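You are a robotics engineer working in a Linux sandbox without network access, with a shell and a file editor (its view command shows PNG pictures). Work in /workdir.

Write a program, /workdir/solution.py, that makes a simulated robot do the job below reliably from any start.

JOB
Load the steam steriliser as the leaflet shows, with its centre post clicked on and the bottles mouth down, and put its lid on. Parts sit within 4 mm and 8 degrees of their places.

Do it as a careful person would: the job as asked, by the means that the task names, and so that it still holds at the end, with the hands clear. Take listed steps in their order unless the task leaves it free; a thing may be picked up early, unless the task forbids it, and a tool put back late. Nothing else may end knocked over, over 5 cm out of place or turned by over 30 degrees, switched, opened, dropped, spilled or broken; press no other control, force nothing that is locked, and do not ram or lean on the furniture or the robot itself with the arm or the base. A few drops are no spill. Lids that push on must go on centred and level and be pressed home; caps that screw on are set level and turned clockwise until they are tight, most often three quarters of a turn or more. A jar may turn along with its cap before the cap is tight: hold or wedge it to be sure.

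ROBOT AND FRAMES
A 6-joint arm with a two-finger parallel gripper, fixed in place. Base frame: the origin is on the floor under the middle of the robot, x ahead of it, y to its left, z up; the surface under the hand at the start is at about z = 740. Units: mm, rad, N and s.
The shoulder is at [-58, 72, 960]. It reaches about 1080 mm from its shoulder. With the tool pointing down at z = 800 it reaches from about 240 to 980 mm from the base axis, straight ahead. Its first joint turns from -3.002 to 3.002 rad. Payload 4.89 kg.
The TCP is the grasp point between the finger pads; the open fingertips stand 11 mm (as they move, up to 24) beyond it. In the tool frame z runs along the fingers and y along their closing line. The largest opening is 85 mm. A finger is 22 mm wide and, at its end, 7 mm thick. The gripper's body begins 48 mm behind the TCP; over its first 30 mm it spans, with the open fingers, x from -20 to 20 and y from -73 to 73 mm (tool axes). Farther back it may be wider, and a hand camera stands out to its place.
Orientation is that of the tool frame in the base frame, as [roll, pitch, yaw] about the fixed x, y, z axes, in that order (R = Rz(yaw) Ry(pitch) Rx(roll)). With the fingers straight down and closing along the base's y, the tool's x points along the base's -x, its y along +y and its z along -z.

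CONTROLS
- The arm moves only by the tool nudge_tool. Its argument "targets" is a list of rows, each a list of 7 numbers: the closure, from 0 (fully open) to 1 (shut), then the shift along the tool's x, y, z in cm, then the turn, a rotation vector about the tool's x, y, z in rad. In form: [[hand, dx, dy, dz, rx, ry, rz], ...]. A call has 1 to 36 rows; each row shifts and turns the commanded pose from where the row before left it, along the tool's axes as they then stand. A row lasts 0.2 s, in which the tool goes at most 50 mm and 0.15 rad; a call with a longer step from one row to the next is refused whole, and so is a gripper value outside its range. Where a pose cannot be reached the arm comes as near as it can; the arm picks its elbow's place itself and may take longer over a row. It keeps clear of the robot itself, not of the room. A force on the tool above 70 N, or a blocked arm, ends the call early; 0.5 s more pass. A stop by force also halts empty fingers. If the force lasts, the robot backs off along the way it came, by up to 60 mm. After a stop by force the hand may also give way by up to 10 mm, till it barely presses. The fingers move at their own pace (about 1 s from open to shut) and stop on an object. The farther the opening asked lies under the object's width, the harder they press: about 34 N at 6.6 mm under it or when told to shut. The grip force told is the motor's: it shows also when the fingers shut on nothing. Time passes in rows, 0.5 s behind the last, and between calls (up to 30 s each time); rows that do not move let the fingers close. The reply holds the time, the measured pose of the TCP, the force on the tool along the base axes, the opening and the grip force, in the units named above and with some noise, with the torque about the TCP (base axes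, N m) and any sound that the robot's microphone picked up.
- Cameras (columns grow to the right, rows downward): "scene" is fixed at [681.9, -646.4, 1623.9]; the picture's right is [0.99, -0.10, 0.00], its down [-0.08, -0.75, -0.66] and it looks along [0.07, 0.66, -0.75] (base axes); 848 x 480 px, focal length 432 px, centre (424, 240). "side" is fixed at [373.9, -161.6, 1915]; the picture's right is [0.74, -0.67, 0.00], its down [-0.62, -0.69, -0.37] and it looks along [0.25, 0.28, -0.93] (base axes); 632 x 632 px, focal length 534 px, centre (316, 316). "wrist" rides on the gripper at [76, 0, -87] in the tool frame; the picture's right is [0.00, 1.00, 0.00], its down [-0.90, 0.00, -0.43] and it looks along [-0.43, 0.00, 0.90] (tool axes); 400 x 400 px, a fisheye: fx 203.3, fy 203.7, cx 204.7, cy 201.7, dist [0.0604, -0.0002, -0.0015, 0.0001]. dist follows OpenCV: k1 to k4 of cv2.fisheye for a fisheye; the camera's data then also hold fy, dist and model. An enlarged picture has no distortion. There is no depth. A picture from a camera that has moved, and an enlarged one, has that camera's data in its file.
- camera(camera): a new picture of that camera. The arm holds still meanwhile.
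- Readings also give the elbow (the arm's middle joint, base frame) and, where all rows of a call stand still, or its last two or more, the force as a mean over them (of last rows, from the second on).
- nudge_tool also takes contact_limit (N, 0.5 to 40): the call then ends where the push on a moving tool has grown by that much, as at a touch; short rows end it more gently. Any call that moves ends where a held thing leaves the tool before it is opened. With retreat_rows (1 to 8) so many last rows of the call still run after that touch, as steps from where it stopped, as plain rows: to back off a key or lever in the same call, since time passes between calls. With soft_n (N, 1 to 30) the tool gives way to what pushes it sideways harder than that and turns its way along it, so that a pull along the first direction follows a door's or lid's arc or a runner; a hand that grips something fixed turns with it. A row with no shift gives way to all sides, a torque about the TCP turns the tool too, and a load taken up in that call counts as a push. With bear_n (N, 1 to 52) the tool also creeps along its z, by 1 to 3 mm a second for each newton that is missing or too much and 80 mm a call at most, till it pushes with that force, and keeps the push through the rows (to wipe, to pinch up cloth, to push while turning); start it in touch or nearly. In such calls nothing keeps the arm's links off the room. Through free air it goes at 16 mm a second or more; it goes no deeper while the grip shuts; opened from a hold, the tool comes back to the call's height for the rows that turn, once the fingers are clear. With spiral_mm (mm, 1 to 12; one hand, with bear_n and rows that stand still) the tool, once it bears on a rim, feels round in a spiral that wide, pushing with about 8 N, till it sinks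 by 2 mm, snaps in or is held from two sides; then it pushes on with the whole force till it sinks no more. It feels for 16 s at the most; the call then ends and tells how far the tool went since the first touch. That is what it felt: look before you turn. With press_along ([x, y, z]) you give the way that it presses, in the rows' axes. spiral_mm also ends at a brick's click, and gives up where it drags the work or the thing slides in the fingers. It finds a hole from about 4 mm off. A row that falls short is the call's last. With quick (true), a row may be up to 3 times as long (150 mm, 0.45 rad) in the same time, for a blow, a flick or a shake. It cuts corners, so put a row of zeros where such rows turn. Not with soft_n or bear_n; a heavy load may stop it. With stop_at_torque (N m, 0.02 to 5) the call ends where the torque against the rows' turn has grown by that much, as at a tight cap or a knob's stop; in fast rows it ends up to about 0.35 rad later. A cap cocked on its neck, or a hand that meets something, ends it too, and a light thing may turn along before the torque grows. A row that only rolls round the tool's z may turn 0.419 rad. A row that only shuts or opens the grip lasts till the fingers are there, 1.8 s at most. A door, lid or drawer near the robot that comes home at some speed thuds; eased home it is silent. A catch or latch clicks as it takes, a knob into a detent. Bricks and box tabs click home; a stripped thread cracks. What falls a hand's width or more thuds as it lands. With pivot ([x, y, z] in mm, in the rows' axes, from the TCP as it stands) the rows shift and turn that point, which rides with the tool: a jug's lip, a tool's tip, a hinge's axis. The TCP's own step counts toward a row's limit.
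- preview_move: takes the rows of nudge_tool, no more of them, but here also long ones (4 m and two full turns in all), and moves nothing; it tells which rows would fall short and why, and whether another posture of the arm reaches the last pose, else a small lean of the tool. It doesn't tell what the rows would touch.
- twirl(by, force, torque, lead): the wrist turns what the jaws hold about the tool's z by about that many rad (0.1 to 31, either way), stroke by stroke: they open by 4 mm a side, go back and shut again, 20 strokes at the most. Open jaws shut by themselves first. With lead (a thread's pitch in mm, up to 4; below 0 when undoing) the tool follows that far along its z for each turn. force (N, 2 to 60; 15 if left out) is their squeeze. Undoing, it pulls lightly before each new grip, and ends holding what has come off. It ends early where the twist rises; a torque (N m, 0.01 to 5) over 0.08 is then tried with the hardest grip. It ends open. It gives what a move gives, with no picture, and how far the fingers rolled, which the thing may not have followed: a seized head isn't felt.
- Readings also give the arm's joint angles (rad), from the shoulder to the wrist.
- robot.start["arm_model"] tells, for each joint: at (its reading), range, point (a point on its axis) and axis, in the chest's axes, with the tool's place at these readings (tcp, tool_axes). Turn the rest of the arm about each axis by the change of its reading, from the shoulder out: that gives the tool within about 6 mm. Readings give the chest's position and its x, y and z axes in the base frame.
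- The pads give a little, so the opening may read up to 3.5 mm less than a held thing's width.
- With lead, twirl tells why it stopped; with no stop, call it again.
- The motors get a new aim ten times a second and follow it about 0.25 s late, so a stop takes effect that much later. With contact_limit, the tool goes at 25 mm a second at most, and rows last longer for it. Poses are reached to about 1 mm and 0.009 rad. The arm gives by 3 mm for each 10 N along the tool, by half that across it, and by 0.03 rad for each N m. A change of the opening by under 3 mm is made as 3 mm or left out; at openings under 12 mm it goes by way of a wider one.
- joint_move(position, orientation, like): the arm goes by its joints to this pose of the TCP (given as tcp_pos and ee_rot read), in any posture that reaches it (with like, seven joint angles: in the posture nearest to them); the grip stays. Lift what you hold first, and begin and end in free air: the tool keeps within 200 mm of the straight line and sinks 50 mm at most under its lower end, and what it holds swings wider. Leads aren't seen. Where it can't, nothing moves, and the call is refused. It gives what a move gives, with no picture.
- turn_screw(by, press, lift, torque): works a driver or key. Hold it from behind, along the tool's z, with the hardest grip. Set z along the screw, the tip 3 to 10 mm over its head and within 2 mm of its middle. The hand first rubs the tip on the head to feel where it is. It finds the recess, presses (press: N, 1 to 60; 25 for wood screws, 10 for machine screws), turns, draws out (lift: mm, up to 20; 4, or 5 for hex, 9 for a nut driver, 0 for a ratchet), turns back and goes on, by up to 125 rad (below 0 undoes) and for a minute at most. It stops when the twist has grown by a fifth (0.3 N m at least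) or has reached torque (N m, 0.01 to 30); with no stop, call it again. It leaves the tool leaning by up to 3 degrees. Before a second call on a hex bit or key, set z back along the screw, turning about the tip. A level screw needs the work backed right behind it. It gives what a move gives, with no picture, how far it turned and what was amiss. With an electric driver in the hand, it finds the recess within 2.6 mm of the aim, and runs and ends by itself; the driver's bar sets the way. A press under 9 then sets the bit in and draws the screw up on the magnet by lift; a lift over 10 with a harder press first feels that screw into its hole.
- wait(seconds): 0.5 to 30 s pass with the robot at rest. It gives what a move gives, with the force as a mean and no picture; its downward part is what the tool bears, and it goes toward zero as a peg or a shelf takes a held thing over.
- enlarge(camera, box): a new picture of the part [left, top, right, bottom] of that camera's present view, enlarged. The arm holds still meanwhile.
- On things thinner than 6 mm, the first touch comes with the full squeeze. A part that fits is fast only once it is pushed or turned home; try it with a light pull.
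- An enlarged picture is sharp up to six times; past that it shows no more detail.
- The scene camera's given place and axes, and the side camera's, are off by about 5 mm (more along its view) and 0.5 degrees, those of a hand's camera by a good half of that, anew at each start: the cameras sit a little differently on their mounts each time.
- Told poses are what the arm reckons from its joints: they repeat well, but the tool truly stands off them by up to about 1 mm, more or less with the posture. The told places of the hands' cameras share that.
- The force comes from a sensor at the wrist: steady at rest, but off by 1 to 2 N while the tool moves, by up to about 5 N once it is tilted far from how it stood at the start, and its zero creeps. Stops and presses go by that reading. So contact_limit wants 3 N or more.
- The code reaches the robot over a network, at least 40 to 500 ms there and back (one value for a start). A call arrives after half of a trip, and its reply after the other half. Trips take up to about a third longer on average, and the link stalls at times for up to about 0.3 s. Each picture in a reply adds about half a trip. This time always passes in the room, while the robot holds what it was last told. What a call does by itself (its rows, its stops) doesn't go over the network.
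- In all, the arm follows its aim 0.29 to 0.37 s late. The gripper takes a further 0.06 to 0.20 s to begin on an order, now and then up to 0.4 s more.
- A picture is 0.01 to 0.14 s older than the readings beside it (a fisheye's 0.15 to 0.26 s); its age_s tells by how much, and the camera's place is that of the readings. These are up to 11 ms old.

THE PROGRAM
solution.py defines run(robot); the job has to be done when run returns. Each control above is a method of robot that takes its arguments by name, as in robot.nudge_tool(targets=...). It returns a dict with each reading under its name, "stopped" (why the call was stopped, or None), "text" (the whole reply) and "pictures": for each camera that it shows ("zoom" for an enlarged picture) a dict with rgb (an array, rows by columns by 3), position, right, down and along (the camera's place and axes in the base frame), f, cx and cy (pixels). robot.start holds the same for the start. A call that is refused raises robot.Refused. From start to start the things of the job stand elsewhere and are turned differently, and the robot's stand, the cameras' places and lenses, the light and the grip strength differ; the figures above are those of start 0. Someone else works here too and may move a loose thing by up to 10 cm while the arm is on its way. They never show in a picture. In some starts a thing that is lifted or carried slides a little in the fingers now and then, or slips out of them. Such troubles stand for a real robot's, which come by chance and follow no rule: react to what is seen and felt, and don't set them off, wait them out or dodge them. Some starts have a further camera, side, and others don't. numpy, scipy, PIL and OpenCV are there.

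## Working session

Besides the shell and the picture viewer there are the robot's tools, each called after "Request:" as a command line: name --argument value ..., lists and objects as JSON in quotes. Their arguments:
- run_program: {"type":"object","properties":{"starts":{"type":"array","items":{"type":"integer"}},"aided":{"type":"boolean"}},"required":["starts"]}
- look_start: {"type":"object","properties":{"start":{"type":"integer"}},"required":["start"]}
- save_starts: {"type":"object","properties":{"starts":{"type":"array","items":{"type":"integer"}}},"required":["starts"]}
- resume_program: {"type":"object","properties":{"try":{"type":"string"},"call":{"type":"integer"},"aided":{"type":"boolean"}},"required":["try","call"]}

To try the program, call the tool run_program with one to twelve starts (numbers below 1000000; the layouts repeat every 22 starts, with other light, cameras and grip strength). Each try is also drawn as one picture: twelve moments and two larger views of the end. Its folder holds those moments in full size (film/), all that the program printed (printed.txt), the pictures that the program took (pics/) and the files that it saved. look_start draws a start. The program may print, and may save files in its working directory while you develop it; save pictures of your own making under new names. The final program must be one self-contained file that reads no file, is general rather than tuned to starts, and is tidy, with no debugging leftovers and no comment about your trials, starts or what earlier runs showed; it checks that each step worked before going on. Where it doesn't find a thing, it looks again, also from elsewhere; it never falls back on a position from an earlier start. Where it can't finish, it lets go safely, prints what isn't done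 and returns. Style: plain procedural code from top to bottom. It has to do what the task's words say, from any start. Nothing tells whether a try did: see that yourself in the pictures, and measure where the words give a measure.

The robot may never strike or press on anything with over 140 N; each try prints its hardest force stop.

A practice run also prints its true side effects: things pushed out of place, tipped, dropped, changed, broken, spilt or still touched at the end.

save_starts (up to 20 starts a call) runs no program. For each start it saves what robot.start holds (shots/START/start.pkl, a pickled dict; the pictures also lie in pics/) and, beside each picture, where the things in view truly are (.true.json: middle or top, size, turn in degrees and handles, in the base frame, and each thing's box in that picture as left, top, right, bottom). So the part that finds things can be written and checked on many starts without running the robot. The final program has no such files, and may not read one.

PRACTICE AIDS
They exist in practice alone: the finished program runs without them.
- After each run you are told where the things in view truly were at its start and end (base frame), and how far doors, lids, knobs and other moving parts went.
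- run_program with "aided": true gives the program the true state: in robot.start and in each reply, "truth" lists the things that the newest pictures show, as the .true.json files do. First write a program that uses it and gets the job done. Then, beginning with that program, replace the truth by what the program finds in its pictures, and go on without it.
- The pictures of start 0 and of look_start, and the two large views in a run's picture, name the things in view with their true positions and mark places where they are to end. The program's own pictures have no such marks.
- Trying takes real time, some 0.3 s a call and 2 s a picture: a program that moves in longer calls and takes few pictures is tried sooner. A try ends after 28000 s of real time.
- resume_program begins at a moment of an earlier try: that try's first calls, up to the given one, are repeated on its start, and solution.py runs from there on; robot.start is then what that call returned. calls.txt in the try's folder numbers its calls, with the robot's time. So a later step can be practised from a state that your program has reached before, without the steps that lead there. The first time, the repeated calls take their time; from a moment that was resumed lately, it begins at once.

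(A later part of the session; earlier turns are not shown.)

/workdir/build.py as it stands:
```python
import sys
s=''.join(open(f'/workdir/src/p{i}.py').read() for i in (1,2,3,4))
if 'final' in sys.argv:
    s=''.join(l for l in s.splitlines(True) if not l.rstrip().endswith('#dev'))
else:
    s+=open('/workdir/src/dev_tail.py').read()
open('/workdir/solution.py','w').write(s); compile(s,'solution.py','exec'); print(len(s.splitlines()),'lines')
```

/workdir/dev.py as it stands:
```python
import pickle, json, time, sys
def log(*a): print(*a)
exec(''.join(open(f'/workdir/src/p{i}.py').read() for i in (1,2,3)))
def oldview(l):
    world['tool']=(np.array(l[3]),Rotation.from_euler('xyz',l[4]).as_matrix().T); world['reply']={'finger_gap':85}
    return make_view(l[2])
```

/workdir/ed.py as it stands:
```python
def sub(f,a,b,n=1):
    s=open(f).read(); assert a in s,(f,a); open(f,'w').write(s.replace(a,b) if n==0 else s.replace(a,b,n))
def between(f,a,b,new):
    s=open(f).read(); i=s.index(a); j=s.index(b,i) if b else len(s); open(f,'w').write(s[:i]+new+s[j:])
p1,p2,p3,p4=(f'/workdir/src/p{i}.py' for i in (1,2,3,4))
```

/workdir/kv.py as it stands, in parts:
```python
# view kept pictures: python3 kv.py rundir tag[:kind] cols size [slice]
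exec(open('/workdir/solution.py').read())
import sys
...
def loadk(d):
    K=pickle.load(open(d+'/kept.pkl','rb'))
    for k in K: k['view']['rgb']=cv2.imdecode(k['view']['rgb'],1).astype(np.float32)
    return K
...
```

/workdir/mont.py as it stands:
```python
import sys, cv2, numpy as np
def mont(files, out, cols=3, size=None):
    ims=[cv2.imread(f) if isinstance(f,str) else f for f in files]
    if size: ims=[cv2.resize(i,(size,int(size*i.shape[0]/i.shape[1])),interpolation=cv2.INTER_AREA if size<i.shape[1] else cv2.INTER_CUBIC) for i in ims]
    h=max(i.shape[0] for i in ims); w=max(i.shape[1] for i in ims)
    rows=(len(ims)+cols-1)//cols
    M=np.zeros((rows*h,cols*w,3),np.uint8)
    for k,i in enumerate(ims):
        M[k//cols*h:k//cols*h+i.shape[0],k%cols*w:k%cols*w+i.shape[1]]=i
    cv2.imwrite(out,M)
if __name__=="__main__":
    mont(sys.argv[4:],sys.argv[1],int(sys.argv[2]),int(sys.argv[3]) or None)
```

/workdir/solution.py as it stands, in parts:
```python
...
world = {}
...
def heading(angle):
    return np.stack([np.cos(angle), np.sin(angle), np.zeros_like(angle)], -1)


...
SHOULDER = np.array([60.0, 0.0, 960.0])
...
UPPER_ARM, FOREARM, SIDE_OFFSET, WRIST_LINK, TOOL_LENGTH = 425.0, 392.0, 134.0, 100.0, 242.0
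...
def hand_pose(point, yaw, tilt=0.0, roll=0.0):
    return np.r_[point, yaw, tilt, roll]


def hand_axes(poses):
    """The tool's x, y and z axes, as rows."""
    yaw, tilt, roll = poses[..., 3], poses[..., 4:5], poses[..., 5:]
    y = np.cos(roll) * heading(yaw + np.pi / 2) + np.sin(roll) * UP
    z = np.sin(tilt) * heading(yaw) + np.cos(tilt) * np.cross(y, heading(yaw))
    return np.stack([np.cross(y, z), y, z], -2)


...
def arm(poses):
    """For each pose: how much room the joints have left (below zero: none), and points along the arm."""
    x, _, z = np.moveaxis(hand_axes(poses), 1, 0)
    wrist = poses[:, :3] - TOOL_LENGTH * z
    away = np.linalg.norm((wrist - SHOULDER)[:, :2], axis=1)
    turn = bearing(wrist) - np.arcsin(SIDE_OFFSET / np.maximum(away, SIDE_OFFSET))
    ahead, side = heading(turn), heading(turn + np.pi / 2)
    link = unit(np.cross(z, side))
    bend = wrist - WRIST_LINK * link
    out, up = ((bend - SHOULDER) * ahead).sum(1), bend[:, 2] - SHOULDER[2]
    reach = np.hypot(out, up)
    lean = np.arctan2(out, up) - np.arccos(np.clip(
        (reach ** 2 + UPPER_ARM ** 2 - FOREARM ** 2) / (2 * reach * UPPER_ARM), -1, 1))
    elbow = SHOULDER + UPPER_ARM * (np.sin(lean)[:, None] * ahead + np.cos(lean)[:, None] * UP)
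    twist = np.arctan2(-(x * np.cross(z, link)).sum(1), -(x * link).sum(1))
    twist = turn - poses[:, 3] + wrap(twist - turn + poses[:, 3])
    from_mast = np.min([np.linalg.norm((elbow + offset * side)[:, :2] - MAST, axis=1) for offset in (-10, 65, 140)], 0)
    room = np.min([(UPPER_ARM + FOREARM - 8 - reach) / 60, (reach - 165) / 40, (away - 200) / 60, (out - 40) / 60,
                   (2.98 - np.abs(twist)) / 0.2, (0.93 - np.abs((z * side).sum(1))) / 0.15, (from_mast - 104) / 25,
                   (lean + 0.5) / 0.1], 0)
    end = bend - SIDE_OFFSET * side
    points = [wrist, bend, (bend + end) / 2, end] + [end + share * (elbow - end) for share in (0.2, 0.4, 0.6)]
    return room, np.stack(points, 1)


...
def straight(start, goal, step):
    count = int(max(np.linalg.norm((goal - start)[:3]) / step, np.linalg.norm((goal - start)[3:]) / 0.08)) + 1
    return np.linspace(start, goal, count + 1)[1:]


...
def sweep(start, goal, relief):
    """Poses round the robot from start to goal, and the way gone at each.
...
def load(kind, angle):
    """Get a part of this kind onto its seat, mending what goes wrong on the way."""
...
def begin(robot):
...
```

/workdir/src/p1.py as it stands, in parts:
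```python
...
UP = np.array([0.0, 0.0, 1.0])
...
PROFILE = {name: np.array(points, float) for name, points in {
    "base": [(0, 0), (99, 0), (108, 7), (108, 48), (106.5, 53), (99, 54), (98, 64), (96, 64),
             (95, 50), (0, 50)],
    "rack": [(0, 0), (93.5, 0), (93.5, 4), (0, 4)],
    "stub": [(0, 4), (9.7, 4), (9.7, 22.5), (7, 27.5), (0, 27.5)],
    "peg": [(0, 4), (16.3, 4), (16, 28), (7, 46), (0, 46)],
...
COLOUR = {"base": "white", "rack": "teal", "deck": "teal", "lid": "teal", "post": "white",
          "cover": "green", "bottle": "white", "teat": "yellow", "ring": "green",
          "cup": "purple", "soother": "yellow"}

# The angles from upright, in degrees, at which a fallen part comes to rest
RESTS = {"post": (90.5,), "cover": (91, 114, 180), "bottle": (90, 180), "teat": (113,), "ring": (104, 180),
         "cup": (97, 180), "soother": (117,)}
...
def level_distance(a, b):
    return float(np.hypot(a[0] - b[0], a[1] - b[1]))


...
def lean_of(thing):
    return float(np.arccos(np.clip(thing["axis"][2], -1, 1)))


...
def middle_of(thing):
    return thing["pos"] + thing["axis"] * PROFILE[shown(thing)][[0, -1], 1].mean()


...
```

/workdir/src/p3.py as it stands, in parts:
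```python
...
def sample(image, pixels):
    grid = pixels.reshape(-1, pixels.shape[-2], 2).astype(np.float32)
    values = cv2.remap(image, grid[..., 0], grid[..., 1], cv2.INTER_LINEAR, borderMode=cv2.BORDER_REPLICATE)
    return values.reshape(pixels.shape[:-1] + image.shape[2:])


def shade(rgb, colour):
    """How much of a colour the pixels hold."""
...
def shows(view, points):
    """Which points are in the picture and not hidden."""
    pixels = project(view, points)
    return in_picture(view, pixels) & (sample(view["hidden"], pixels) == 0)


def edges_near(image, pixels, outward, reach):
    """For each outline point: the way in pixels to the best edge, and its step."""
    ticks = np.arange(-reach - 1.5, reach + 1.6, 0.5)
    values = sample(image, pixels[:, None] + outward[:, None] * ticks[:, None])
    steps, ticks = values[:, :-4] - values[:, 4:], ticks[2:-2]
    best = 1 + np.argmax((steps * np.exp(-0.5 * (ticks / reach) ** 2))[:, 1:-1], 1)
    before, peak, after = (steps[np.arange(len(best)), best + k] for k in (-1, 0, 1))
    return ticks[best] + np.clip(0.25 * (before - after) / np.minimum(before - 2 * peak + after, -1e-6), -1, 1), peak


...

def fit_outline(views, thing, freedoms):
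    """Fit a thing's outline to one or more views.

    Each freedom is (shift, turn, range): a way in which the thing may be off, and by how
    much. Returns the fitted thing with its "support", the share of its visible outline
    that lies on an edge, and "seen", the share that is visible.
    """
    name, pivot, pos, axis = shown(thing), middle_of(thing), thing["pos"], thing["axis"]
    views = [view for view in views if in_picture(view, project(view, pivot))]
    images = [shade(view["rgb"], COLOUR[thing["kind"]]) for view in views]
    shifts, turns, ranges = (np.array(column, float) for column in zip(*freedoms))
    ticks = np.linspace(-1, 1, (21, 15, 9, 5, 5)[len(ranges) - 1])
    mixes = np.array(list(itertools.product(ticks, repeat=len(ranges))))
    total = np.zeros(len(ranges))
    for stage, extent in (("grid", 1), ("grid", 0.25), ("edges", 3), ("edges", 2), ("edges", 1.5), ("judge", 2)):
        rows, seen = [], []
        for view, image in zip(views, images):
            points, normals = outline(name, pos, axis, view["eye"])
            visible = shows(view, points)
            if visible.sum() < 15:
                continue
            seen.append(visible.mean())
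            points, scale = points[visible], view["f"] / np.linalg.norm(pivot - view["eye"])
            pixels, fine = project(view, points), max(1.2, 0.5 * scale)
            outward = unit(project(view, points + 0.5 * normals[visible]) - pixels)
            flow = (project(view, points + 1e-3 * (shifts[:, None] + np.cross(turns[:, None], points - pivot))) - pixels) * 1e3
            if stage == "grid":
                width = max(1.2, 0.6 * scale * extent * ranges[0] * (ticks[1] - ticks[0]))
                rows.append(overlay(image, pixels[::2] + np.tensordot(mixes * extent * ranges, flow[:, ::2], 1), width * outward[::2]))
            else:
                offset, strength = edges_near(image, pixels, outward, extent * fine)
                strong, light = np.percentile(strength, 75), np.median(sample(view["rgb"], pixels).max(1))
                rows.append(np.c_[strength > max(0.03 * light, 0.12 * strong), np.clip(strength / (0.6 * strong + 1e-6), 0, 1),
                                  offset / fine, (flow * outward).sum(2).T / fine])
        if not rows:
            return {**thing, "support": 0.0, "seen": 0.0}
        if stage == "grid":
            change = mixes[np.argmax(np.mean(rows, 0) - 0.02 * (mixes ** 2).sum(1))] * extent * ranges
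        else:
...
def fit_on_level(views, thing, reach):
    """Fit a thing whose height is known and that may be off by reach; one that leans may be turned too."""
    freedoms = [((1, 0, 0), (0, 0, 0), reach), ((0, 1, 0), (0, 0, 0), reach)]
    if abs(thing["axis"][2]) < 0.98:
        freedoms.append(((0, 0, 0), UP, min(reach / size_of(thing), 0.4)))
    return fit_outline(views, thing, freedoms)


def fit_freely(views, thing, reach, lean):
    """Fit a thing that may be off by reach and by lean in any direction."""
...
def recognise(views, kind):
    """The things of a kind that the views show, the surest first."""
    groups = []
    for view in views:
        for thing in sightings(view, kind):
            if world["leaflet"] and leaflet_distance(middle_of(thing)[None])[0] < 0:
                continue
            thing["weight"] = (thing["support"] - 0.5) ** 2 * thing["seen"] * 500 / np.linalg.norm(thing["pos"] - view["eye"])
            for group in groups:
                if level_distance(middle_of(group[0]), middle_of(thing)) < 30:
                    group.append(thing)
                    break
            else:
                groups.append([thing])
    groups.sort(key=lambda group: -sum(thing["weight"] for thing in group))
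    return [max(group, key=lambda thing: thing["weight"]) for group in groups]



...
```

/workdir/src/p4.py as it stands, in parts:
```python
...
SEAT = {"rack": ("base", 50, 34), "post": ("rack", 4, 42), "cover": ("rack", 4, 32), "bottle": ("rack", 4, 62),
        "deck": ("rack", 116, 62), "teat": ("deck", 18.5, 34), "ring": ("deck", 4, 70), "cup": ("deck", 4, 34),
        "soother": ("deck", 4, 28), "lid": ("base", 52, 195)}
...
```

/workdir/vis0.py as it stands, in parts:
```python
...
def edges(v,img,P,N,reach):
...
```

```bash
cd /workdir && cat > t23.py <<'E'
import sys; sys.argv=['x']
src=open('solution.py').read().replace("    end = bend - SIDE_OFFSET * side\n","    global DBG; DBG=dict(lean=lean,from_mast=from_mast,elbow=elbow,turn=turn,out=out,reach=reach)\n    end = bend - SIDE_OFFSET * side\n")
exec(src); np.set_printoptions(suppress=True,precision=2,linewidth=200)
P=np.array([[162.9,419.2,1095.1,1.25,.15,0],[148.16,411.7,833.72,1.36,.15,0],[148.16,411.7,1000,1.36,.15,0]])
print(arm(P)[0],DBG)
E
python3 t23.py; grep -h "NOTE" runs/01[034]_start*/log.txt | grep -v "snap" | cut -c1-150 | sed 's/NOTE [0-9.]* //' | cut -c1-60 | sort | uniq -c | sort -rn | head; python3 - <<'E'
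import pickle,glob
for f in sorted(glob.glob('/workdir/shots/*/start.pkl'))[:22]:
    s=pickle.load(open(f,'rb')); print(f.split('/')[-2],s['arm_model'][0]['point'] if isinstance(s['arm_model'],list) else list(s['arm_model'].values())[0][0]['point'] if 'joints' not in s['arm_model'] else s['arm_model']['joints'][0]['point'],s['chest position'],end=' | ')
E
python3 kv.py runs/014_start15 search 3 400 "[-9,-8,-7]"
```

```text
[0.28 2.87 0.83] {'lean': array([-0.28,  0.1 , -0.24]), 'from_mast': array([110.94, 264.26, 124.68]), 'elbow': array([[  -3.28,  -96.8 , 1368.96],
       [  82.09,   34.73, 1383.  ],
       [   5.56,  -85.58, 1372.72]]), 'turn': array([0.99, 1.  , 1.  ]), 'out': array([273.27, 261.78, 261.78]), 'reach': array([451.91, 279.86, 372.68])}
     11   out of reach, approached as far as the arm can: row 3 (row
      9   stopped in row 3: the held thing left the tool | stopped i
      2   out of reach, approached as far as the arm can: row 1 (row
      1   stopped in row 9: the held thing left the tool | heard: th
      1   stopped in row 8: the held thing left the tool | stopped i
      1   stopped in row 8: the held thing left the tool | heard: th
      1   stopped in row 7: the held thing left the tool | stopped i
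      1   stopped in row 10: the held thing left the tool
      1   out of reach, approached as far as the arm can: row 35 (roTraceback (most recent call last):
  File "<stdin>", line 3, in <module>
TypeError: 'float' object is not subscriptable
```

```bash
cd /workdir && grep -l "left the tool" runs/01[034]_start*/log.txt; ls shots | tr '\n' ' '; python3 - <<'E'
import pickle,glob
s=pickle.load(open(sorted(glob.glob('/workdir/shots/*/start.pkl'))[0],'rb')); print(list(s.keys())); print(str(s['arm_model'])[:700])
E
ls *.py; grep -n "MAST\|mast" -r --include=*.py . | grep -v "^./src\|solution" | head -5
```

```text
runs/010_start0/log.txt
runs/010_start2/log.txt
runs/010_start3/log.txt
runs/010_start4/log.txt
runs/010_start5/log.txt
runs/010_start6/log.txt
runs/010_start7/log.txt
runs/010_start8/log.txt
runs/010_start9/log.txt
runs/014_start11/log.txt
0 1 10 11 12 13 14 15 16 17 18 19 2 20 21 3 4 5 6 7 8 9 ['stopped', 'text', 't', 'tcp_pos', 'ee_rot', 'force', 'moment', 'finger_gap', 'finger_force', 'joint angles', 'elbow', 'chest position', 'chest axes', 'pictures', 'arm_model']
{'at': [1.02294, -0.17209, 0.0, 1.98828, 1.81532, 1.57167, 1.02294], 'range': [[-2.96706, 2.96706], [-1.65806, 1.95477], [0.0, 0.0], [0.03491, 2.86234], [-1.15192, 4.76475], [-2.96706, 2.96706], [-3.05433, 3.05433]], 'point': [[60.0, 0.0, 0.0], [-57.8, 71.9, 0.0], [-57.8, 71.9, 0.0], [16.1, -58.5, 418.7], [214.1, 266.1, 323.5], [105.7, 332.3, 323.5], [157.8, 417.5, 223.4]], 'axis': [[0.0, 0.0, 1.0], [-0.8537, 0.5208, 0.0], [0.0, 0.0, 0.0], [-0.8537, 0.5208, 0.0], [0.8537, -0.5208, 0.0], [-0.5208, -0.8537, 0.0009], [0.0003, -0.0013, -1.0]], 'slides': [False, False, False, False, False, False, False], 'tcp': [157.9, 417.3, 81.4], 'tool_axes': [[-1.0, 0.0, -0.0003], [0.0, 1.0, -0.0013], [0.0003
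build.py
dev.py
ed.py
exp_lib.py
kv.py
mont.py
solution.py
t1.py
t10.py
t11.py
t12.py
t13.py
t14.py
t15.py
t16.py
t17.py
t18.py
t19.py
t2.py
t20.py
t21.py
t22.py
t23.py
t3.py
t4.py
t5.py
t6.py
t7.py
t8.py
t9.py
vis0.py
```

View /workdir/tmp/s.png

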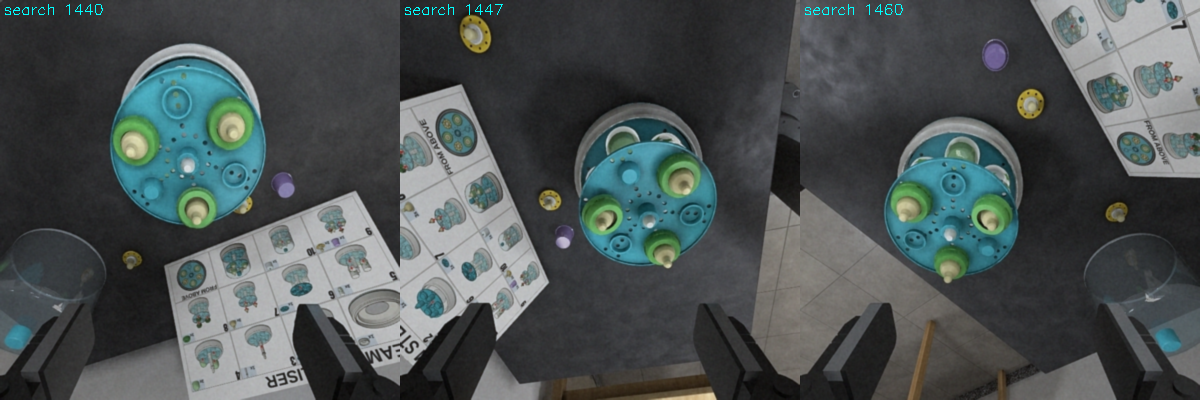

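```bash
cd /workdir && for s in 0 2 5 7; do grep -B2 -A1 "left the tool" runs/010_start$s/log.txt | cut -c1-170 | head -8; echo; done; grep -n "t, *robot\|preview" exp_lib.py dev.py | head -5; awk '$2>885 && $2<915' runs/014_start15/calls.txt
```

```text
  sight teat [0.5 0.2 0. ] 1.0 1.0
  truth-err teat [-1.1  0.5 -0.1] [38.0, 38.0, 36.0]
  NOTE 625.7 stopped in row 3: the held thing left the tool | stopped in row 3: the held thing left the tool
  gripped teat 27.1 7.3 [-0.4, 0.2, 1.1]

  sight teat [0.3 0.5 0. ] 1.0 1.0
  truth-err teat [ 0.3  1.1 -0.1] [38.0, 38.0, 36.0]
  NOTE 735.0 stopped in row 3: the held thing left the tool | stopped in row 3: the held thing left the tool
  gripped teat 26.0 3.2 [-0.1, -0.8, 0.5]
--
  sight teat [-0.6  0.3  0. ] 1.0 1.0
  truth-err teat [ 0.2  0.2 -0.1] [38.0, 38.0, 36.0]
  NOTE 829.3 stopped in row 3: the held thing left the tool | stopped in row 3: the held thing left the tool

  held rack [ 0.2 -0.7 -0.5] -1.0 0.85 0.61
  truth-err rack [-0.8  0.2 -0.1] [187.0, 187.0, 46.0]
  NOTE 152.8 stopped in row 8: the held thing left the tool | heard: thud; stopped in row 8: the held thing left the tool
the hand was stopped
--
  held bottle [ 0.6 -0.3  0.7] 14.0 0.97 0.58
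  truth-err bottle [-0.2  1.   0.3] [54.0, 54.0, 106.0]
  NOTE 525.4 stopped in row 8: the held thing left the tool | stopped in row 8: the held thing left the tool

  sight teat [1.5 1.  0. ] 1.0 1.0
  truth-err teat [-0.8  0.  -0.1] [38.0, 38.0, 36.0]
  NOTE 686.4 stopped in row 3: the held thing left the tool | stopped in row 3: the held thing left the tool
  gripped teat 27.2 0.0 [0.1, 0.1, 0.8]

331 886.6 s nudge_tool
332 891.7 s nudge_tool
333 891.8 s enlarge
334 893.4 s nudge_tool
335 898.3 s nudge_tool
336 900.5 s nudge_tool
337 903.5 s nudge_tool
338 903.5 s enlarge
339 905.8 s nudge_tool
340 910.5 s nudge_tool
341 910.6 s enlarge
```

```bash
cd /workdir && cat > src/prev_tail.py <<'E'

def _run(robot):
    begin(robot)
    rng = np.random.default_rng(1); out=[]
    while len(out) < 130:
        b = rng.uniform(-1.0, 1.6); r = rng.uniform(230, 560 if len(out) < 95 else 1150)
        p = hand_pose(np.r_[SHOULDER[:2], rng.uniform(760, 1260)] + r * heading(b), b + rng.uniform(-3.4, 3.4), rng.choice([0, 0, 0.15, -0.3, 0.5, -0.8, 0.8, -1.2]))
        room = arm(p[None])[0][0]
        if not -0.2 < room < 1.0: continue
        via = hand_pose(np.r_[SHOULDER[:2], p[2]] + 600 * heading(b), p[3], p[4])
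        line = straight(via, p, 20)
        if arm(line)[0].min() < room - 0.01: continue
        path = [*np.linspace(world["pose"], hand_pose(np.r_[SHOULDER[:2], 1041] + 600 * heading(1.3), np.pi * 0 + world["pose"][3]), 3)[1:]]
        path += [*sweep(path[-1], via, 0)[0][3::8], via, *np.linspace(via, p, 4)[1:]]
        (pos, axes), rows = world["aim"], []
        for pose in path:
            f = hand_axes(pose); rows.append([0.0, *axes @ (pose[:3] - pos) / 10, *Rotation.from_matrix(axes @ f.T).as_rotvec()]); pos, axes = pose[:3], f
        try: r = robot.preview_move(targets=[[float(x) for x in row] for row in rows])
        except robot.Refused as e: continue
        out.append((p, room, len(rows), r["text"]))
    pickle.dump(out, open("prev.pkl", "wb"))
E
python3 build.py && cat src/prev_tail.py >> solution.py
```

```text
1680 lines
```

Request:
run_program --starts '[17,3,20]' --aided true

```text
start 17: the program ran to its end; ended at 22 s after 130 calls; force stops 0; side effects: none; picture: runs/015_start17/film.png
truly, at the start (base frame, mm): steriliser base middle [626.0, 239.0, 772.0], turned -43.0 degrees; bottle rack middle [353.0, 344.0, 763.0], turned -47.0 degrees; teat deck middle [788.0, -166.0, 756.0], turned -56.0 degrees; steriliser lid middle [1056.0, 164.0, 845.0], turned -24.0 degrees; washed bottle middle [588.0, 510.0, 793.0], turned 126.0 degrees; washed cover middle [149.0, 422.0, 764.0], turned 93.0 degrees; washed teat middle [552.0, 92.0, 758.0], turned 127.0 degrees; washed ring middle [831.0, 62.0, 750.0], turned 84.0 degrees; washed bottle middle [523.0, 590.0, 793.0], turned -167.0 degrees; washed cover middle [209.0, 520.0, 764.0], turned 29.0 degrees; washed teat middle [597.0, 17.0, 758.0], turned 135.0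 degrees; washed ring middle [957.0, -2.0, 750.0], turned 36.0 degrees; washed bottle middle [509.0, 709.0, 793.0], turned -138.0 degrees; washed cover middle [365.0, 596.0, 764.0], turned 124.0 degrees; washed teat middle [432.0, 117.0, 758.0], turned 150.0 degrees; washed ring middle [704.0, -30.0, 750.0], turned -53.0 degrees
truly, at the end (base frame, mm): steriliser base middle [626.0, 239.0, 772.0], turned -43.0 degrees; bottle rack middle [353.0, 344.0, 763.0], turned -47.0 degrees; teat deck middle [788.0, -166.0, 756.0], turned -56.0 degrees; steriliser lid middle [1056.0, 164.0, 845.0], turned -24.0 degrees; washed bottle middle [588.0, 510.0, 793.0], turned 126.0 degrees; washed cover middle [149.0, 422.0, 764.0], turned 93.0 degrees; washed teat middle [552.0, 92.0, 758.0], turned 127.0 degrees; washed ring middle [831.0, 62.0, 750.0], turned 84.0 degrees; washed bottle middle [523.0, 590.0, 793.0], turned -167.0 degrees; washed cover middle [209.0, 520.0, 764.0], turned 29.0 degrees; washed teat middle [597.0, 17.0, 758.0], turned 135.0 degrees; washed ring middle [957.0, -2.0, 750.0], turned 36.0 degrees; washed bottle middle [509.0, 709.0, 793.0], turned -138.0 degrees; washed cover middle [365.0, 596.0, 764.0], turned 124.0 degrees; washed teat middle [432.0, 117.0, 758.0], turned 150.0 degrees; washed ring middle [704.0, -30.0, 750.0], turned -53.0 degrees
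cpu 2 t 0.0

start 3: the program ran to its end; ended at 57 s after 130 calls; force stops 0; side effects: none; picture: runs/015_start3/film.png
truly, at the start (base frame, mm): steriliser base middle [665.0, 170.0, 772.0], turned -45.0 degrees; bottle rack middle [352.0, 264.0, 763.0], turned -113.0 degrees; teat deck middle [794.0, -91.0, 756.0], turned -38.0 degrees; steriliser lid middle [1094.0, -8.0, 845.0], turned -20.0 degrees; washed bottle middle [518.0, 402.0, 793.0], turned 108.0 degrees; washed cover middle [385.0, 499.0, 764.0], turned 41.0 degrees; washed teat middle [618.0, 4.0, 758.0], turned 179.0 degrees; washed ring middle [871.0, -289.0, 750.0], turned 86.0 degrees; washed bottle middle [584.0, 465.0, 793.0], turned -175.0 degrees; washed cover middle [582.0, 325.0, 764.0], turned -143.0 degrees; washed teat middle [491.0, 111.0, 758.0], turned -46.0 degrees; washed ring middle [858.0, 70.0, 750.0], turned -161.0 degrees; washed bottle middle [459.0, 626.0, 793.0], turned -120.0 degrees; washed cover middle [306.0, 555.0, 764.0], turned -24.0 degrees; washed teat middle [534.0, -16.0, 758.0], turned -36.0 degrees; washed ring middle [858.0, 205.0, 750.0], turned 139.0 degrees
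truly, at the end (base frame, mm): steriliser base middle [665.0, 170.0, 772.0], turned -45.0 degrees; bottle rack middle [352.0, 264.0, 763.0], turned -113.0 degrees; teat deck middle [794.0, -91.0, 756.0], turned -38.0 degrees; steriliser lid middle [1094.0, -8.0, 845.0], turned -20.0 degrees; washed bottle middle [518.0, 402.0, 793.0], turned 108.0 degrees; washed cover middle [385.0, 499.0, 764.0], turned 41.0 degrees; washed teat middle [618.0, 4.0, 758.0], turned 179.0 degrees; washed ring middle [871.0, -289.0, 750.0], turned 86.0 degrees; washed bottle middle [584.0, 465.0, 793.0], turned -175.0 degrees; washed cover middle [582.0, 325.0, 764.0], turned -143.0 degrees; washed teat middle [491.0, 111.0, 758.0], turned -46.0 degrees; washed ring middle [858.0, 70.0, 750.0], turned -161.0 degrees; washed bottle middle [459.0, 626.0, 793.0], turned -120.0 degrees; washed cover middle [306.0, 555.0, 764.0], turned -24.0 degrees; washed teat middle [534.0, -16.0, 758.0], turned -36.0 degrees; washed ring middle [858.0, 205.0, 750.0], turned 139.0 degrees
cpu 2 t 0.0

start 20: the program ran to its end; ended at 8 s after 130 calls; force stops 0; side effects: none; picture: runs/015_start20/film.png
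truly, at the start (base frame, mm): steriliser base middle [717.0, 270.0, 772.0], turned -44.0 degrees; bottle rack middle [476.0, 391.0, 763.0], turned -30.0 degrees; teat deck middle [795.0, 14.0, 756.0], turned -40.0 degrees; steriliser lid middle [1139.0, 113.0, 845.0], turned 157.0 degrees; washed bottle middle [616.0, 535.0, 793.0], turned 116.0 degrees; washed cover middle [323.0, 475.0, 764.0], turned 129.0 degrees; washed teat middle [508.0, 179.0, 758.0], turned 3.0 degrees; washed ring middle [936.0, -57.0, 750.0], turned 27.0 degrees; washed bottle middle [624.0, 677.0, 793.0], turned 169.0 degrees; washed cover middle [297.0, 583.0, 764.0], turned 101.0 degrees; washed teat middle [623.0, 123.0, 758.0], turned 99.0 degrees; washed ring middle [1039.0, -97.0, 750.0], turned -58.0 degrees; washed bottle middle [525.0, 591.0, 793.0], turned -144.0 degrees; washed cover middle [457.0, 738.0, 764.0], turned -139.0 degrees; washed teat middle [654.0, 429.0, 758.0], turned -121.0 degrees; washed ring middle [931.0, 203.0, 750.0], turned 46.0 degrees
truly, at the end (base frame, mm): steriliser base middle [717.0, 270.0, 772.0], turned -44.0 degrees; bottle rack middle [476.0, 391.0, 763.0], turned -30.0 degrees; teat deck middle [795.0, 14.0, 756.0], turned -40.0 degrees; steriliser lid middle [1139.0, 113.0, 845.0], turned 157.0 degrees; washed bottle middle [616.0, 535.0, 793.0], turned 116.0 degrees; washed cover middle [323.0, 475.0, 764.0], turned 129.0 degrees; washed teat middle [508.0, 179.0, 758.0], turned 3.0 degrees; washed ring middle [936.0, -57.0, 750.0], turned 27.0 degrees; washed bottle middle [624.0, 677.0, 793.0], turned 169.0 degrees; washed cover middle [297.0, 583.0, 764.0], turned 101.0 degrees; washed teat middle [623.0, 123.0, 758.0], turned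 99.0 degrees; washed ring middle [1039.0, -97.0, 750.0], turned -58.0 degrees; washed bottle middle [525.0, 591.0, 793.0], turned -144.0 degrees; washed cover middle [457.0, 738.0, 764.0], turned -139.0 degrees; washed teat middle [654.0, 429.0, 758.0], turned -121.0 degrees; washed ring middle [931.0, 203.0, 750.0], turned 46.0 degrees
cpu 2 t 0.0
```

```bash
cd /workdir && cat > t23.py <<'E'
import sys,re; sys.argv=['x']
src=open('solution.py').read().replace("    end = bend - SIDE_OFFSET * side\n","    global DBG; DBG=dict(lean=lean,mast=from_mast,turn=turn,out=out,reach=reach,away=away,twist=twist,zs=(z*side).sum(1))\n    end = bend - SIDE_OFFSET * side\n")
exec(src); np.set_printoptions(suppress=True,precision=2,linewidth=200)
R={s:pickle.load(open(f'runs/015_start{s}/prev.pkl','rb')) for s in (17,3,20)}
print(R[17][0][3][:300])
for i,(p,room,n,t) in enumerate(R[17]):
    bad=[s for s in R if 'short' in R[s][i][3] and 'row' in R[s][i][3] and not R[s][i][3].startswith('all')]
    if bad:
        arm(p[None]); print(bad,n,round(room,2),p.round(1),{k:round(float(v[0]),2) for k,v in DBG.items() if k in('lean','mast','reach','twist','zs')},re.findall(r'row \d+: [^)]*',R[bad[0]][i][3])[:1])
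E
python3 t23.py | cut -c1-260 | head -40
```

```text
every row is in reach
[17, 3, 20] 15 -0.01 [ 503.  -143.6 1242.1    1.5   -1.2    0. ] {'lean': -0.08, 'mast': 196.24, 'reach': 507.59, 'twist': -1.62, 'zs': -0.93} ["row 11: the arm would meet the robot's body; short by 38.0 mm and 0.07 rad; no clear posture reaches the last pose 
[17, 3, 20] 10 0.18 [139.4 512.1 827.8   3.4  -1.2   0. ] {'lean': 0.82, 'mast': 480.96, 'reach': 383.95, 'twist': -2.18, 'zs': -0.9} ["row 7: the arm would meet the robot's body; short by 22.0 mm and 0.349 rad; no clear posture reaches the last pose from here
[17, 3, 20] 10 0.88 [ 93.  556.5 781.3   3.7  -1.2   0. ] {'lean': 1.02, 'mast': 527.39, 'reach': 414.54, 'twist': -2.6, 'zs': -0.8} ["row 7: the arm would meet the robot's body; short by 40.0 mm and 0.541 rad; another posture of the arm reaches the last pose"
[17, 3, 20] 18 0.05 [ 249.7 -279.6 1225.6    1.    -1.2    0. ] {'lean': -0.46, 'mast': 285.06, 'reach': 376.32, 'twist': -1.95, 'zs': -0.92} ["row 14: the arm would meet the robot's body; short by 87.0 mm and 0.105 rad; no clear posture reaches the last pose 
[17, 3, 20] 10 -0.0 [141.3 490.2 976.1   3.2  -1.2   0. ] {'lean': 0.33, 'mast': 307.6, 'reach': 387.41, 'twist': -1.72, 'zs': -0.93} ["row 7: the arm would meet the robot's body; short by 5.0 mm and 0.192 rad; no clear posture reaches the last pose from here;
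[17, 3, 20] 16 -0.0 [ 490.9 -296.   917.9    1.1   -1.2    0. ] {'lean': 0.48, 'mast': 327.12, 'reach': 435.35, 'twist': -1.39, 'zs': -0.93} ["row 13: the arm would meet the robot's body; short by 21.0 mm and 0.035 rad; no clear posture reaches the last pose f
[17, 3, 20] 14 0.1 [594.5 -77.5 924.7   1.8  -1.2   0. ] {'lean': 0.56, 'mast': 404.08, 'reach': 399.93, 'twist': -2.07, 'zs': -0.91} ["row 10: the arm would meet the robot's body; short by 43.0 mm and 0.105 rad; no clear posture reaches the last pose from her
[17, 3, 20] 16 0.37 [ 373.9 -241.1  871.8    1.5   -1.2    0. ] {'lean': 0.71, 'mast': 387.45, 'reach': 244.82, 'twist': -2.36, 'zs': -0.87} ["row 12: the arm would meet the robot's body; short by 70.0 mm and 0.122 rad; another posture of the arm reaches the l
[17, 3, 20] 14 0.72 [ 463.8  -29.9 1164.4    2.1   -1.2    0. ] {'lean': -0.26, 'mast': 155.08, 'reach': 314.76, 'twist': -2.54, 'zs': -0.82} ["row 10: the arm would meet the robot's body; short by 111.0 mm and 0.332 rad; another posture of the arm reaches the
[17, 3, 20] 11 -0.01 [ 466.5  215.4 1208.8    2.3   -1.2    0. ] {'lean': -0.09, 'mast': 184.87, 'reach': 475.78, 'twist': -1.66, 'zs': -0.93} ["row 8: the arm would meet the robot's body; short by 23.0 mm and 0.122 rad; no clear posture reaches the last pose 
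[17, 3, 20] 17 0.59 [ 248.  -171.9 1224.9   -2.4   -0.8    0. ] {'lean': -0.44, 'mast': 391.42, 'reach': 535.68, 'twist': 0.4, 'zs': 0.37} ["row 17: the arm would meet the robot's body; short by 80.0 mm and 0.0 rad; no clear posture reaches the last pose from 
[17, 3, 20] 12 0.09 [ 547.5  154.3 1212.1    2.2   -1.2    0. ] {'lean': 0.0, 'mast': 219.99, 'reach': 476.36, 'twist': -2.04, 'zs': -0.92} ["row 8: the arm would meet the robot's body; short by 6.0 mm and 0.017 rad; no clear posture reaches the last pose from
[17, 3, 20] 18 0.44 [ 359.4 -465.5  933.7    1.1   -1.2    0. ] {'lean': 0.59, 'mast': 289.34, 'reach': 392.03, 'twist': -2.41, 'zs': -0.86} ["row 14: the arm would meet the robot's body; short by 115.0 mm and 0.122 rad; another posture of the arm reaches the 
```

```bash
cd /workdir && cat > solution.py <<'E'
import numpy as np
from scipy.spatial.transform import Rotation
def run(robot):
    s = robot.start
    axes = Rotation.from_euler("xyz", s["ee_rot"]).as_matrix().T
    down = axes @ [0, 0, -1.0]
    c = 0.6
    p0 = np.array(s["tcp_pos"]); print(p0, s["force"], s["finger_gap"])
    for i in range(5):
        r = robot.nudge_tool(targets=[[c, *(0.2 * down), 0, 0, 0]] + [[c] + [0] * 6] * 3)
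        print((np.array(r["tcp_pos"]) - p0).round(1), r["mean force"])
        if r["mean force"][2] > 16: break
    r = robot.nudge_tool(targets=[[c] + [0] * 6] * 3, bear_n=12, spiral_mm=4, press_along=list(down))
    print((np.array(r["tcp_pos"]) - p0).round(1), r["force"], r["t"] - s["t"], r["stopped"], r["text"][:300])
    r = robot.nudge_tool(targets=[[0.2] + [0] * 6] * 5 + [[0.2, 0, 0, -3, 0, 0, 0]] * 2)
    robot.camera(camera="wrist")
E
```

```text
(no output)
```

Request:
resume_program --try "014_start15" --call 335

```text
start 15: the program ran to its end; ended at 913 s after 8 calls; force stops 0; side effects: none; picture: runs/016_start15/film.png
truly, at the start (base frame, mm): steriliser base middle [594.0, 170.0, 772.0], turned -45.0 degrees; bottle rack middle [361.0, 283.0, 763.0], turned -35.0 degrees; teat deck middle [677.0, -98.0, 756.0], turned -26.0 degrees; steriliser lid middle [986.0, -18.0, 845.0], turned 135.0 degrees; washed bottle middle [530.0, 460.0, 793.0], turned 135.0 degrees; washed cover middle [163.0, 431.0, 764.0], turned -93.0 degrees; washed teat middle [414.0, 57.0, 758.0], turned -53.0 degrees; washed ring middle [788.0, -307.0, 750.0], turned -137.0 degrees; washed bottle middle [468.0, 522.0, 793.0], turned -175.0 degrees; washed cover middle [264.0, 541.0, 764.0], turned -134.0 degrees; washed teat middle [231.0, 210.0, 758.0], turned 128.0 degrees; washed ring middle [913.0, -226.0, 750.0], turned 158.0 degrees; washed bottle middle [406.0, 584.0, 793.0], turned -125.0 degrees; washed cover middle [305.0, 454.0, 764.0], turned -168.0 degrees; washed teat middle [544.0, -4.0, 758.0], turned 1.0 degrees; washed ring middle [772.0, 223.0, 750.0], turned 163.0 degrees
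truly, at the end (base frame, mm): steriliser base middle [594.0, 170.0, 772.0], turned -45.0 degrees; bottle rack middle [595.0, 171.0, 813.0], turned -61.0 degrees; teat deck middle [595.0, 170.0, 922.0], turned 59.0 degrees; steriliser lid middle [986.0, -18.0, 845.0], turned 135.0 degrees; washed bottle middle [648.0, 200.0, 847.0], turned 113.0 degrees; washed cover middle [543.0, 142.0, 818.0], turned -145.0 degrees; washed teat middle [595.0, 109.0, 944.0], turned -51.0 degrees; washed ring middle [543.0, 202.0, 922.0], turned -140.0 degrees; washed bottle middle [594.0, 109.0, 847.0], turned 152.0 degrees; washed cover middle [648.0, 138.0, 818.0], turned -54.0 degrees; washed teat middle [648.0, 200.0, 944.0], turned 93.0 degrees; washed ring middle [595.0, 108.0, 922.0], turned -118.0 degrees; washed bottle middle [542.0, 202.0, 847.0], turned 177.0 degrees; washed cover middle [597.0, 232.0, 818.0], turned 41.0 degrees; washed teat middle [542.0, 202.0, 944.0], turned 25.0 degrees; washed ring middle [648.0, 199.0, 922.0], turned -166.0 degrees
[649.  199.9 944.2] [1.9, -0.4, 1.4] 52.8
[ 0.   0.2 -1. ] [1.78, -0.25, 3.19]
[ 0.2  0.1 -2.2] [2.02, -0.27, 5.3]
[ 0.5  0.5 -3.7] [2.08, 0.21, 7.01]
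[ 0.3  0.5 -4.1] [3.72, 1.13, 9.17]
[ 0.1  0.1 -4.9] [3.57, 1.46, 12.82]
[  0.8   0.3 -11.1] [1.0, 0.1, 3.1] 11.900000000000091 stopped in row 3: it sank and bears again, or is held from two sides; the commanded pose is now the measured one t: 910.2
tcp_pos: [649.8, 200.2, 933.1]
ee_rot: [-3.129, -0.156, -2.819]
force: [1.0, 0.1, 3.1]
mean force: [1.3, -0.23, 7.89]
moment: [0.02, 0.14, 0.03]
finger_gap: 52.8
finger_force: 27.0
joint angles: [0.127, 0.457, 0.0, 1.518, 1.826, 1.613, -0.192]
elbow: [245.0, 31.0, 1341.0]
joints allow a tur
```

```bash
cd /workdir && cp -r src src_bak2 && python3 - <<'E'
from ed import *
between(p3,'def edges_near(','def fit_outline(','''def contrast(inside, outside, kind):
    """How much a change of colour looks like the edge of a part. The rim of a clear one mirrors any colour."""
    step = shade(inside, COLOUR[kind]) - shade(outside, COLOUR[kind])
    return np.maximum(step, MIRROR * np.abs(inside - outside).max(-1)) if kind in CLEAR else step


def edges_near(view, kind, pixels, outward, reach):
    """For each outline point: the way in pixels to the best edge, and its step."""
    ticks = np.arange(-reach - 1.5, reach + 1.6, 0.5)
    values = sample(view["rgb"], pixels[:, None] + outward[:, None] * ticks[:, None])
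    steps, ticks = contrast(values[:, :-4], values[:, 4:], kind), ticks[2:-2]
    best = 1 + np.argmax((steps * np.exp(-0.5 * (ticks / reach) ** 2))[:, 1:-1], 1)
    before, peak, after = (steps[np.arange(len(best)), best + k] for k in (-1, 0, 1))
    return ticks[best] + np.clip(0.25 * (before - after) / np.minimum(before - 2 * peak + after, -1e-6), -1, 1), peak


def overlay(view, kind, outlines, outward):
    """How well each of several outlines lies on edges."""
    steps = contrast(sample(view["rgb"], outlines - outward), sample(view["rgb"], outlines + outward), kind)
    return np.tanh(steps / (0.3 * np.percentile(np.abs(steps[::3]), 95) + 1)).mean(1)


''')
sub(p3,'''    images = [shade(view["rgb"], COLOUR[thing["kind"]]) for view in views]
''','')
sub(p3,'for view, image in zip(views, images):','for view in views:')
sub(p3,'''                rows.append(overlay(image, pixels[::2] + np.tensordot(mixes * extent * ranges, flow[:, ::2], 1), width * outward[::2]))''',
'''                outlines = pixels[::2] + np.tensordot(mixes * extent * ranges, flow[:, ::2], 1)
                rows.append(overlay(view, thing["kind"], outlines, width * outward[::2]))''')
sub(p3,'edges_near(image, pixels, outward, extent * fine)','edges_near(view, thing["kind"], pixels, outward, extent * fine)')
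sub(p1,'\n# The angles from upright','CLEAR, MIRROR = ("cover",), 0.5\n\n# The angles from upright')
sub(p4,'"teat": ("deck", 18.5, 34), "ring": ("deck", 4, 70)','"teat": ("deck", 20, 33), "ring": ("deck", 6, 68)')
E
python3 build.py; cat > t24.py <<'E'
# evaluate sight fits for a kind against truth
import sys,glob; args=sys.argv[1:]; sys.argv=['x']
exec(open('kv.py').read().split("if __name__")[0])
kind=args[0]; S=[]; M=[]
for d in sorted(glob.glob('runs/01[34]_start*')):
    K=loadk(d)
    for i,k in enumerate(K):
        if k['tag']=='sight' and k['thing'] and k['thing']['kind']==kind:
            t=k['thing']
            if lean_of(t)>0.1: continue
            T=[x for x in k['truth'] if x['name'].endswith(kind) and level_distance(x['centre'],t['pos'])<15 and abs(x['tilt']-(180 if kind=='bottle' else 0))<3]
            H=PROFILE[kind][-1,1]
            if T: S.append((k['view'],{**t,'pos':np.array(T[0]['centre'])-UP*H/2}))
            elif kind in('cup','soother'): S.append((k['view'],t))
        if k['tag']=='search' and i+2<len(K) and all(K[i+j]['tag']=='search' for j in (1,2)) and K[i-1]['tag']!='search':
            for x in K[i+2]['truth']:
                if x['name'].endswith(kind) and abs(x['tilt']-(180 if kind=='bottle' else 0))<3:
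                    t={'kind':kind,'axis':UP,'pos':np.array(x['centre'])-UP*PROFILE[kind][-1,1]/2}; V=[K[i+j]['view'] for j in range(3)]
                    if all(shows(v,middle_of(t)[None])[0] for v in V) and not (kind in('cover','bottle') and any(y['name'].endswith('deck') and y['centre'][2]>800 for y in K[i+2]['truth'])): M.append((V,t))
    del K
print(len(S),len(M))
for CL,MIRROR in eval(args[1]):
    CLEAR=(kind,) if CL else (); rng=np.random.default_rng(0)
    for name,sel in (('table',[s for s in S if s[1]['pos'][2]<745]),('seat',[s for s in S if s[1]['pos'][2]>745])):
        F=[(fit_on_level([v],{**t,'pos':t['pos']+np.r_[rng.uniform(-3,3,2),0]},8),t) for v,t in sel]
        e=np.array([level_distance(f['pos'],t['pos']) for f,t in F]); s=np.array([f['support'] for f,t in F])
        print(CL,MIRROR,name,'err',np.percentile(e,(50,90,100)).round(1),'sup',np.percentile(s,(0,10,50)).round(2),end=' | ')
    if M:
        F=[(fit_freely(V,{**t,'pos':t['pos']+rng.uniform(-2,2,3)},8,0),t) for V,t in M[:30]]
        e=np.array([(f['pos']-t['pos'])[2] for f,t in F]); s=np.array([f['support'] for f,t in F])
        N=[fit_on_level(V,{**t,'pos':t['pos']+55*heading(rng.uniform(0,6.3))},12)['support'] for V,t in M[:30]]
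        print('free dz',np.percentile(e,(0,50,100)).round(1),'sup',np.percentile(s,(0,10,50)).round(2),'neg',np.percentile(N,(50,90,100)).round(2),end='')
    print()
E
python3 t24.py cover "[(0,0),(1,0.2),(1,0.35),(1,0.5),(1,1.0)]"
```

```text
1687 lines
72 42
0 0 table err [0.7 1.4 5.4] sup [0.33 0.59 0.89] | 0 0 seat err [0.8 1.4 1.6] sup [0.39 0.49 0.71] | free dz [-2.8 -2.   0.7] sup [0.36 0.39 0.59] neg [0.06 0.12 0.19]
1 0.2 table err [0.7 1.  1.4] sup [0.69 0.77 0.9 ] | 1 0.2 seat err [0.7 1.2 1.5] sup [0.82 0.88 0.95] | free dz [-3.  -1.8 -0.8] sup [0.65 0.77 0.83] neg [0.19 0.31 0.34]
1 0.35 table err [0.6 1.1 1.4] sup [0.71 0.78 0.9 ] | 1 0.35 seat err [0.7 1.2 1.5] sup [0.87 0.92 0.99] | free dz [-2.6 -1.4  0.6] sup [0.73 0.86 0.92] neg [0.24 0.37 0.41]
1 0.5 table err [0.7 1.1 1.4] sup [0.69 0.81 0.91] | 1 0.5 seat err [0.7 1.2 1.5] sup [0.86 0.94 1.  ] | free dz [-2.3 -1.   1.5] sup [0.74 0.85 0.93] neg [0.29 0.39 0.44]
1 1.0 table err [0.6 1.1 1.4] sup [0.62 0.73 0.88] | 1 1.0 seat err [0.7 1.2 1.5] sup [0.86 0.95 1.  ] | free dz [-2.  -0.5  1.9] sup [0.73 0.8  0.9 ] neg [0.35 0.43 0.46]
```

```bash
cd /workdir && for k in cup bottle teat ring soother; do echo $k; python3 t24.py $k "[(0,0),(1,0.2),(1,0.4)]"; done
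```

```text
cup
14 0
0 0 table err [0.  0.1 0.2] sup [0.97 0.97 0.98] | 0 0 seat err [0.  0.  0.1] sup [0.95 0.96 0.98] | 
1 0.2 table err [0.1 0.3 0.3] sup [0.75 0.81 0.9 ] | 1 0.2 seat err [0.  0.  0.1] sup [0.95 0.96 0.98] | 
1 0.4 table err [0.3 0.5 0.5] sup [0.71 0.71 0.73] | 1 0.4 seat err [0.  0.  0.1] sup [0.97 0.98 0.99] | 
bottle
48 9
0 0 table err [1.3 1.7 2. ] sup [0.63 0.89 0.99] | 0 0 seat err [1.  1.6 1.6] sup [0.56 0.68 0.78] | free dz [-0.4  0.1  0.5] sup [0.77 0.8  0.91] neg [0.24 0.36 0.48]
1 0.2 table err [1.3 1.7 2. ] sup [0.63 0.89 0.99] | 1 0.2 seat err [1.  1.6 1.6] sup [0.55 0.68 0.77] | free dz [-0.4  0.1  0.5] sup [0.78 0.8  0.91] neg [0.33 0.42 0.44]
1 0.4 table err [1.3 1.7 2. ] sup [0.7  0.9  0.99] | 1 0.4 seat err [1.  1.6 1.6] sup [0.55 0.69 0.78] | free dz [-0.4  0.1  0.5] sup [0.78 0.81 0.91] neg [0.36 0.47 0.48]
teat
50 137
0 0 table err [0.7 1.1 1.3] sup [0.97 0.99 0.99] | 0 0 seat err [0.8 1.  1.3] sup [0.99 0.99 1.  ] | free dz [-1.3 -0.1  0.9] sup [0.56 0.78 0.94] neg [0.16 0.22 0.26]
1 0.2 table err [0.7 1.1 1.3] sup [0.97 0.99 1.  ] | 1 0.2 seat err [0.8 1.  1.3] sup [0.99 0.99 1.  ] | free dz [-1.3 -0.1  1. ] sup [0.57 0.77 0.96] neg [0.21 0.31 0.4 ]
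1 0.4 table err [0.6 1.1 1.3] sup [0.87 0.91 0.95] | 1 0.4 seat err [0.8 1.  1.3] sup [0.99 0.99 1.  ] | free dz [-0.6  0.   1.2] sup [0.66 0.85 0.99] neg [0.26 0.4  0.45]
ring
47 67
0 0 table err [0.6 1.1 1.5] sup [0.92 0.98 1.  ] | 0 0 seat err [0.6 1.2 1.3] sup [0.78 0.89 0.93] | free dz [-2.6 -1.   0.4] sup [0.61 0.67 0.93] neg [0.15 0.24 0.29]
1 0.2 table err [0.6 1.1 1.5] sup [0.92 0.98 1.  ] | 1 0.2 seat err [0.6 1.2 1.3] sup [0.81 0.89 0.93] | free dz [-2.6 -1.1  0.4] sup [0.65 0.74 0.93] neg [0.25 0.35 0.4 ]
1 0.4 table err [0.6 1.1 1.5] sup [0.94 0.98 1.  ] | 1 0.4 seat err [0.6 1.2 1.3] sup [0.8  0.88 0.94] | free dz [-2.6 -1.2  0.3] sup [0.67 0.74 0.93] neg [0.3  0.48 0.48]
soother
28 0
0 0 table err [0.  0.1 0.1] sup [0.77 0.79 0.98] | 0 0 seat err [0. 0. 0.] sup [0.81 0.9  1.  ] | 
1 0.2 table err [0.  0.1 0.1] sup [0.77 0.8  0.98] | 1 0.2 seat err [0. 0. 0.] sup [0.81 0.9  1.  ] | 
1 0.4 table err [0.  0.1 0.3] sup [0.79 0.8  0.97] | 1 0.4 seat err [0. 0. 0.] sup [0.82 0.89 1.  ] | 
```

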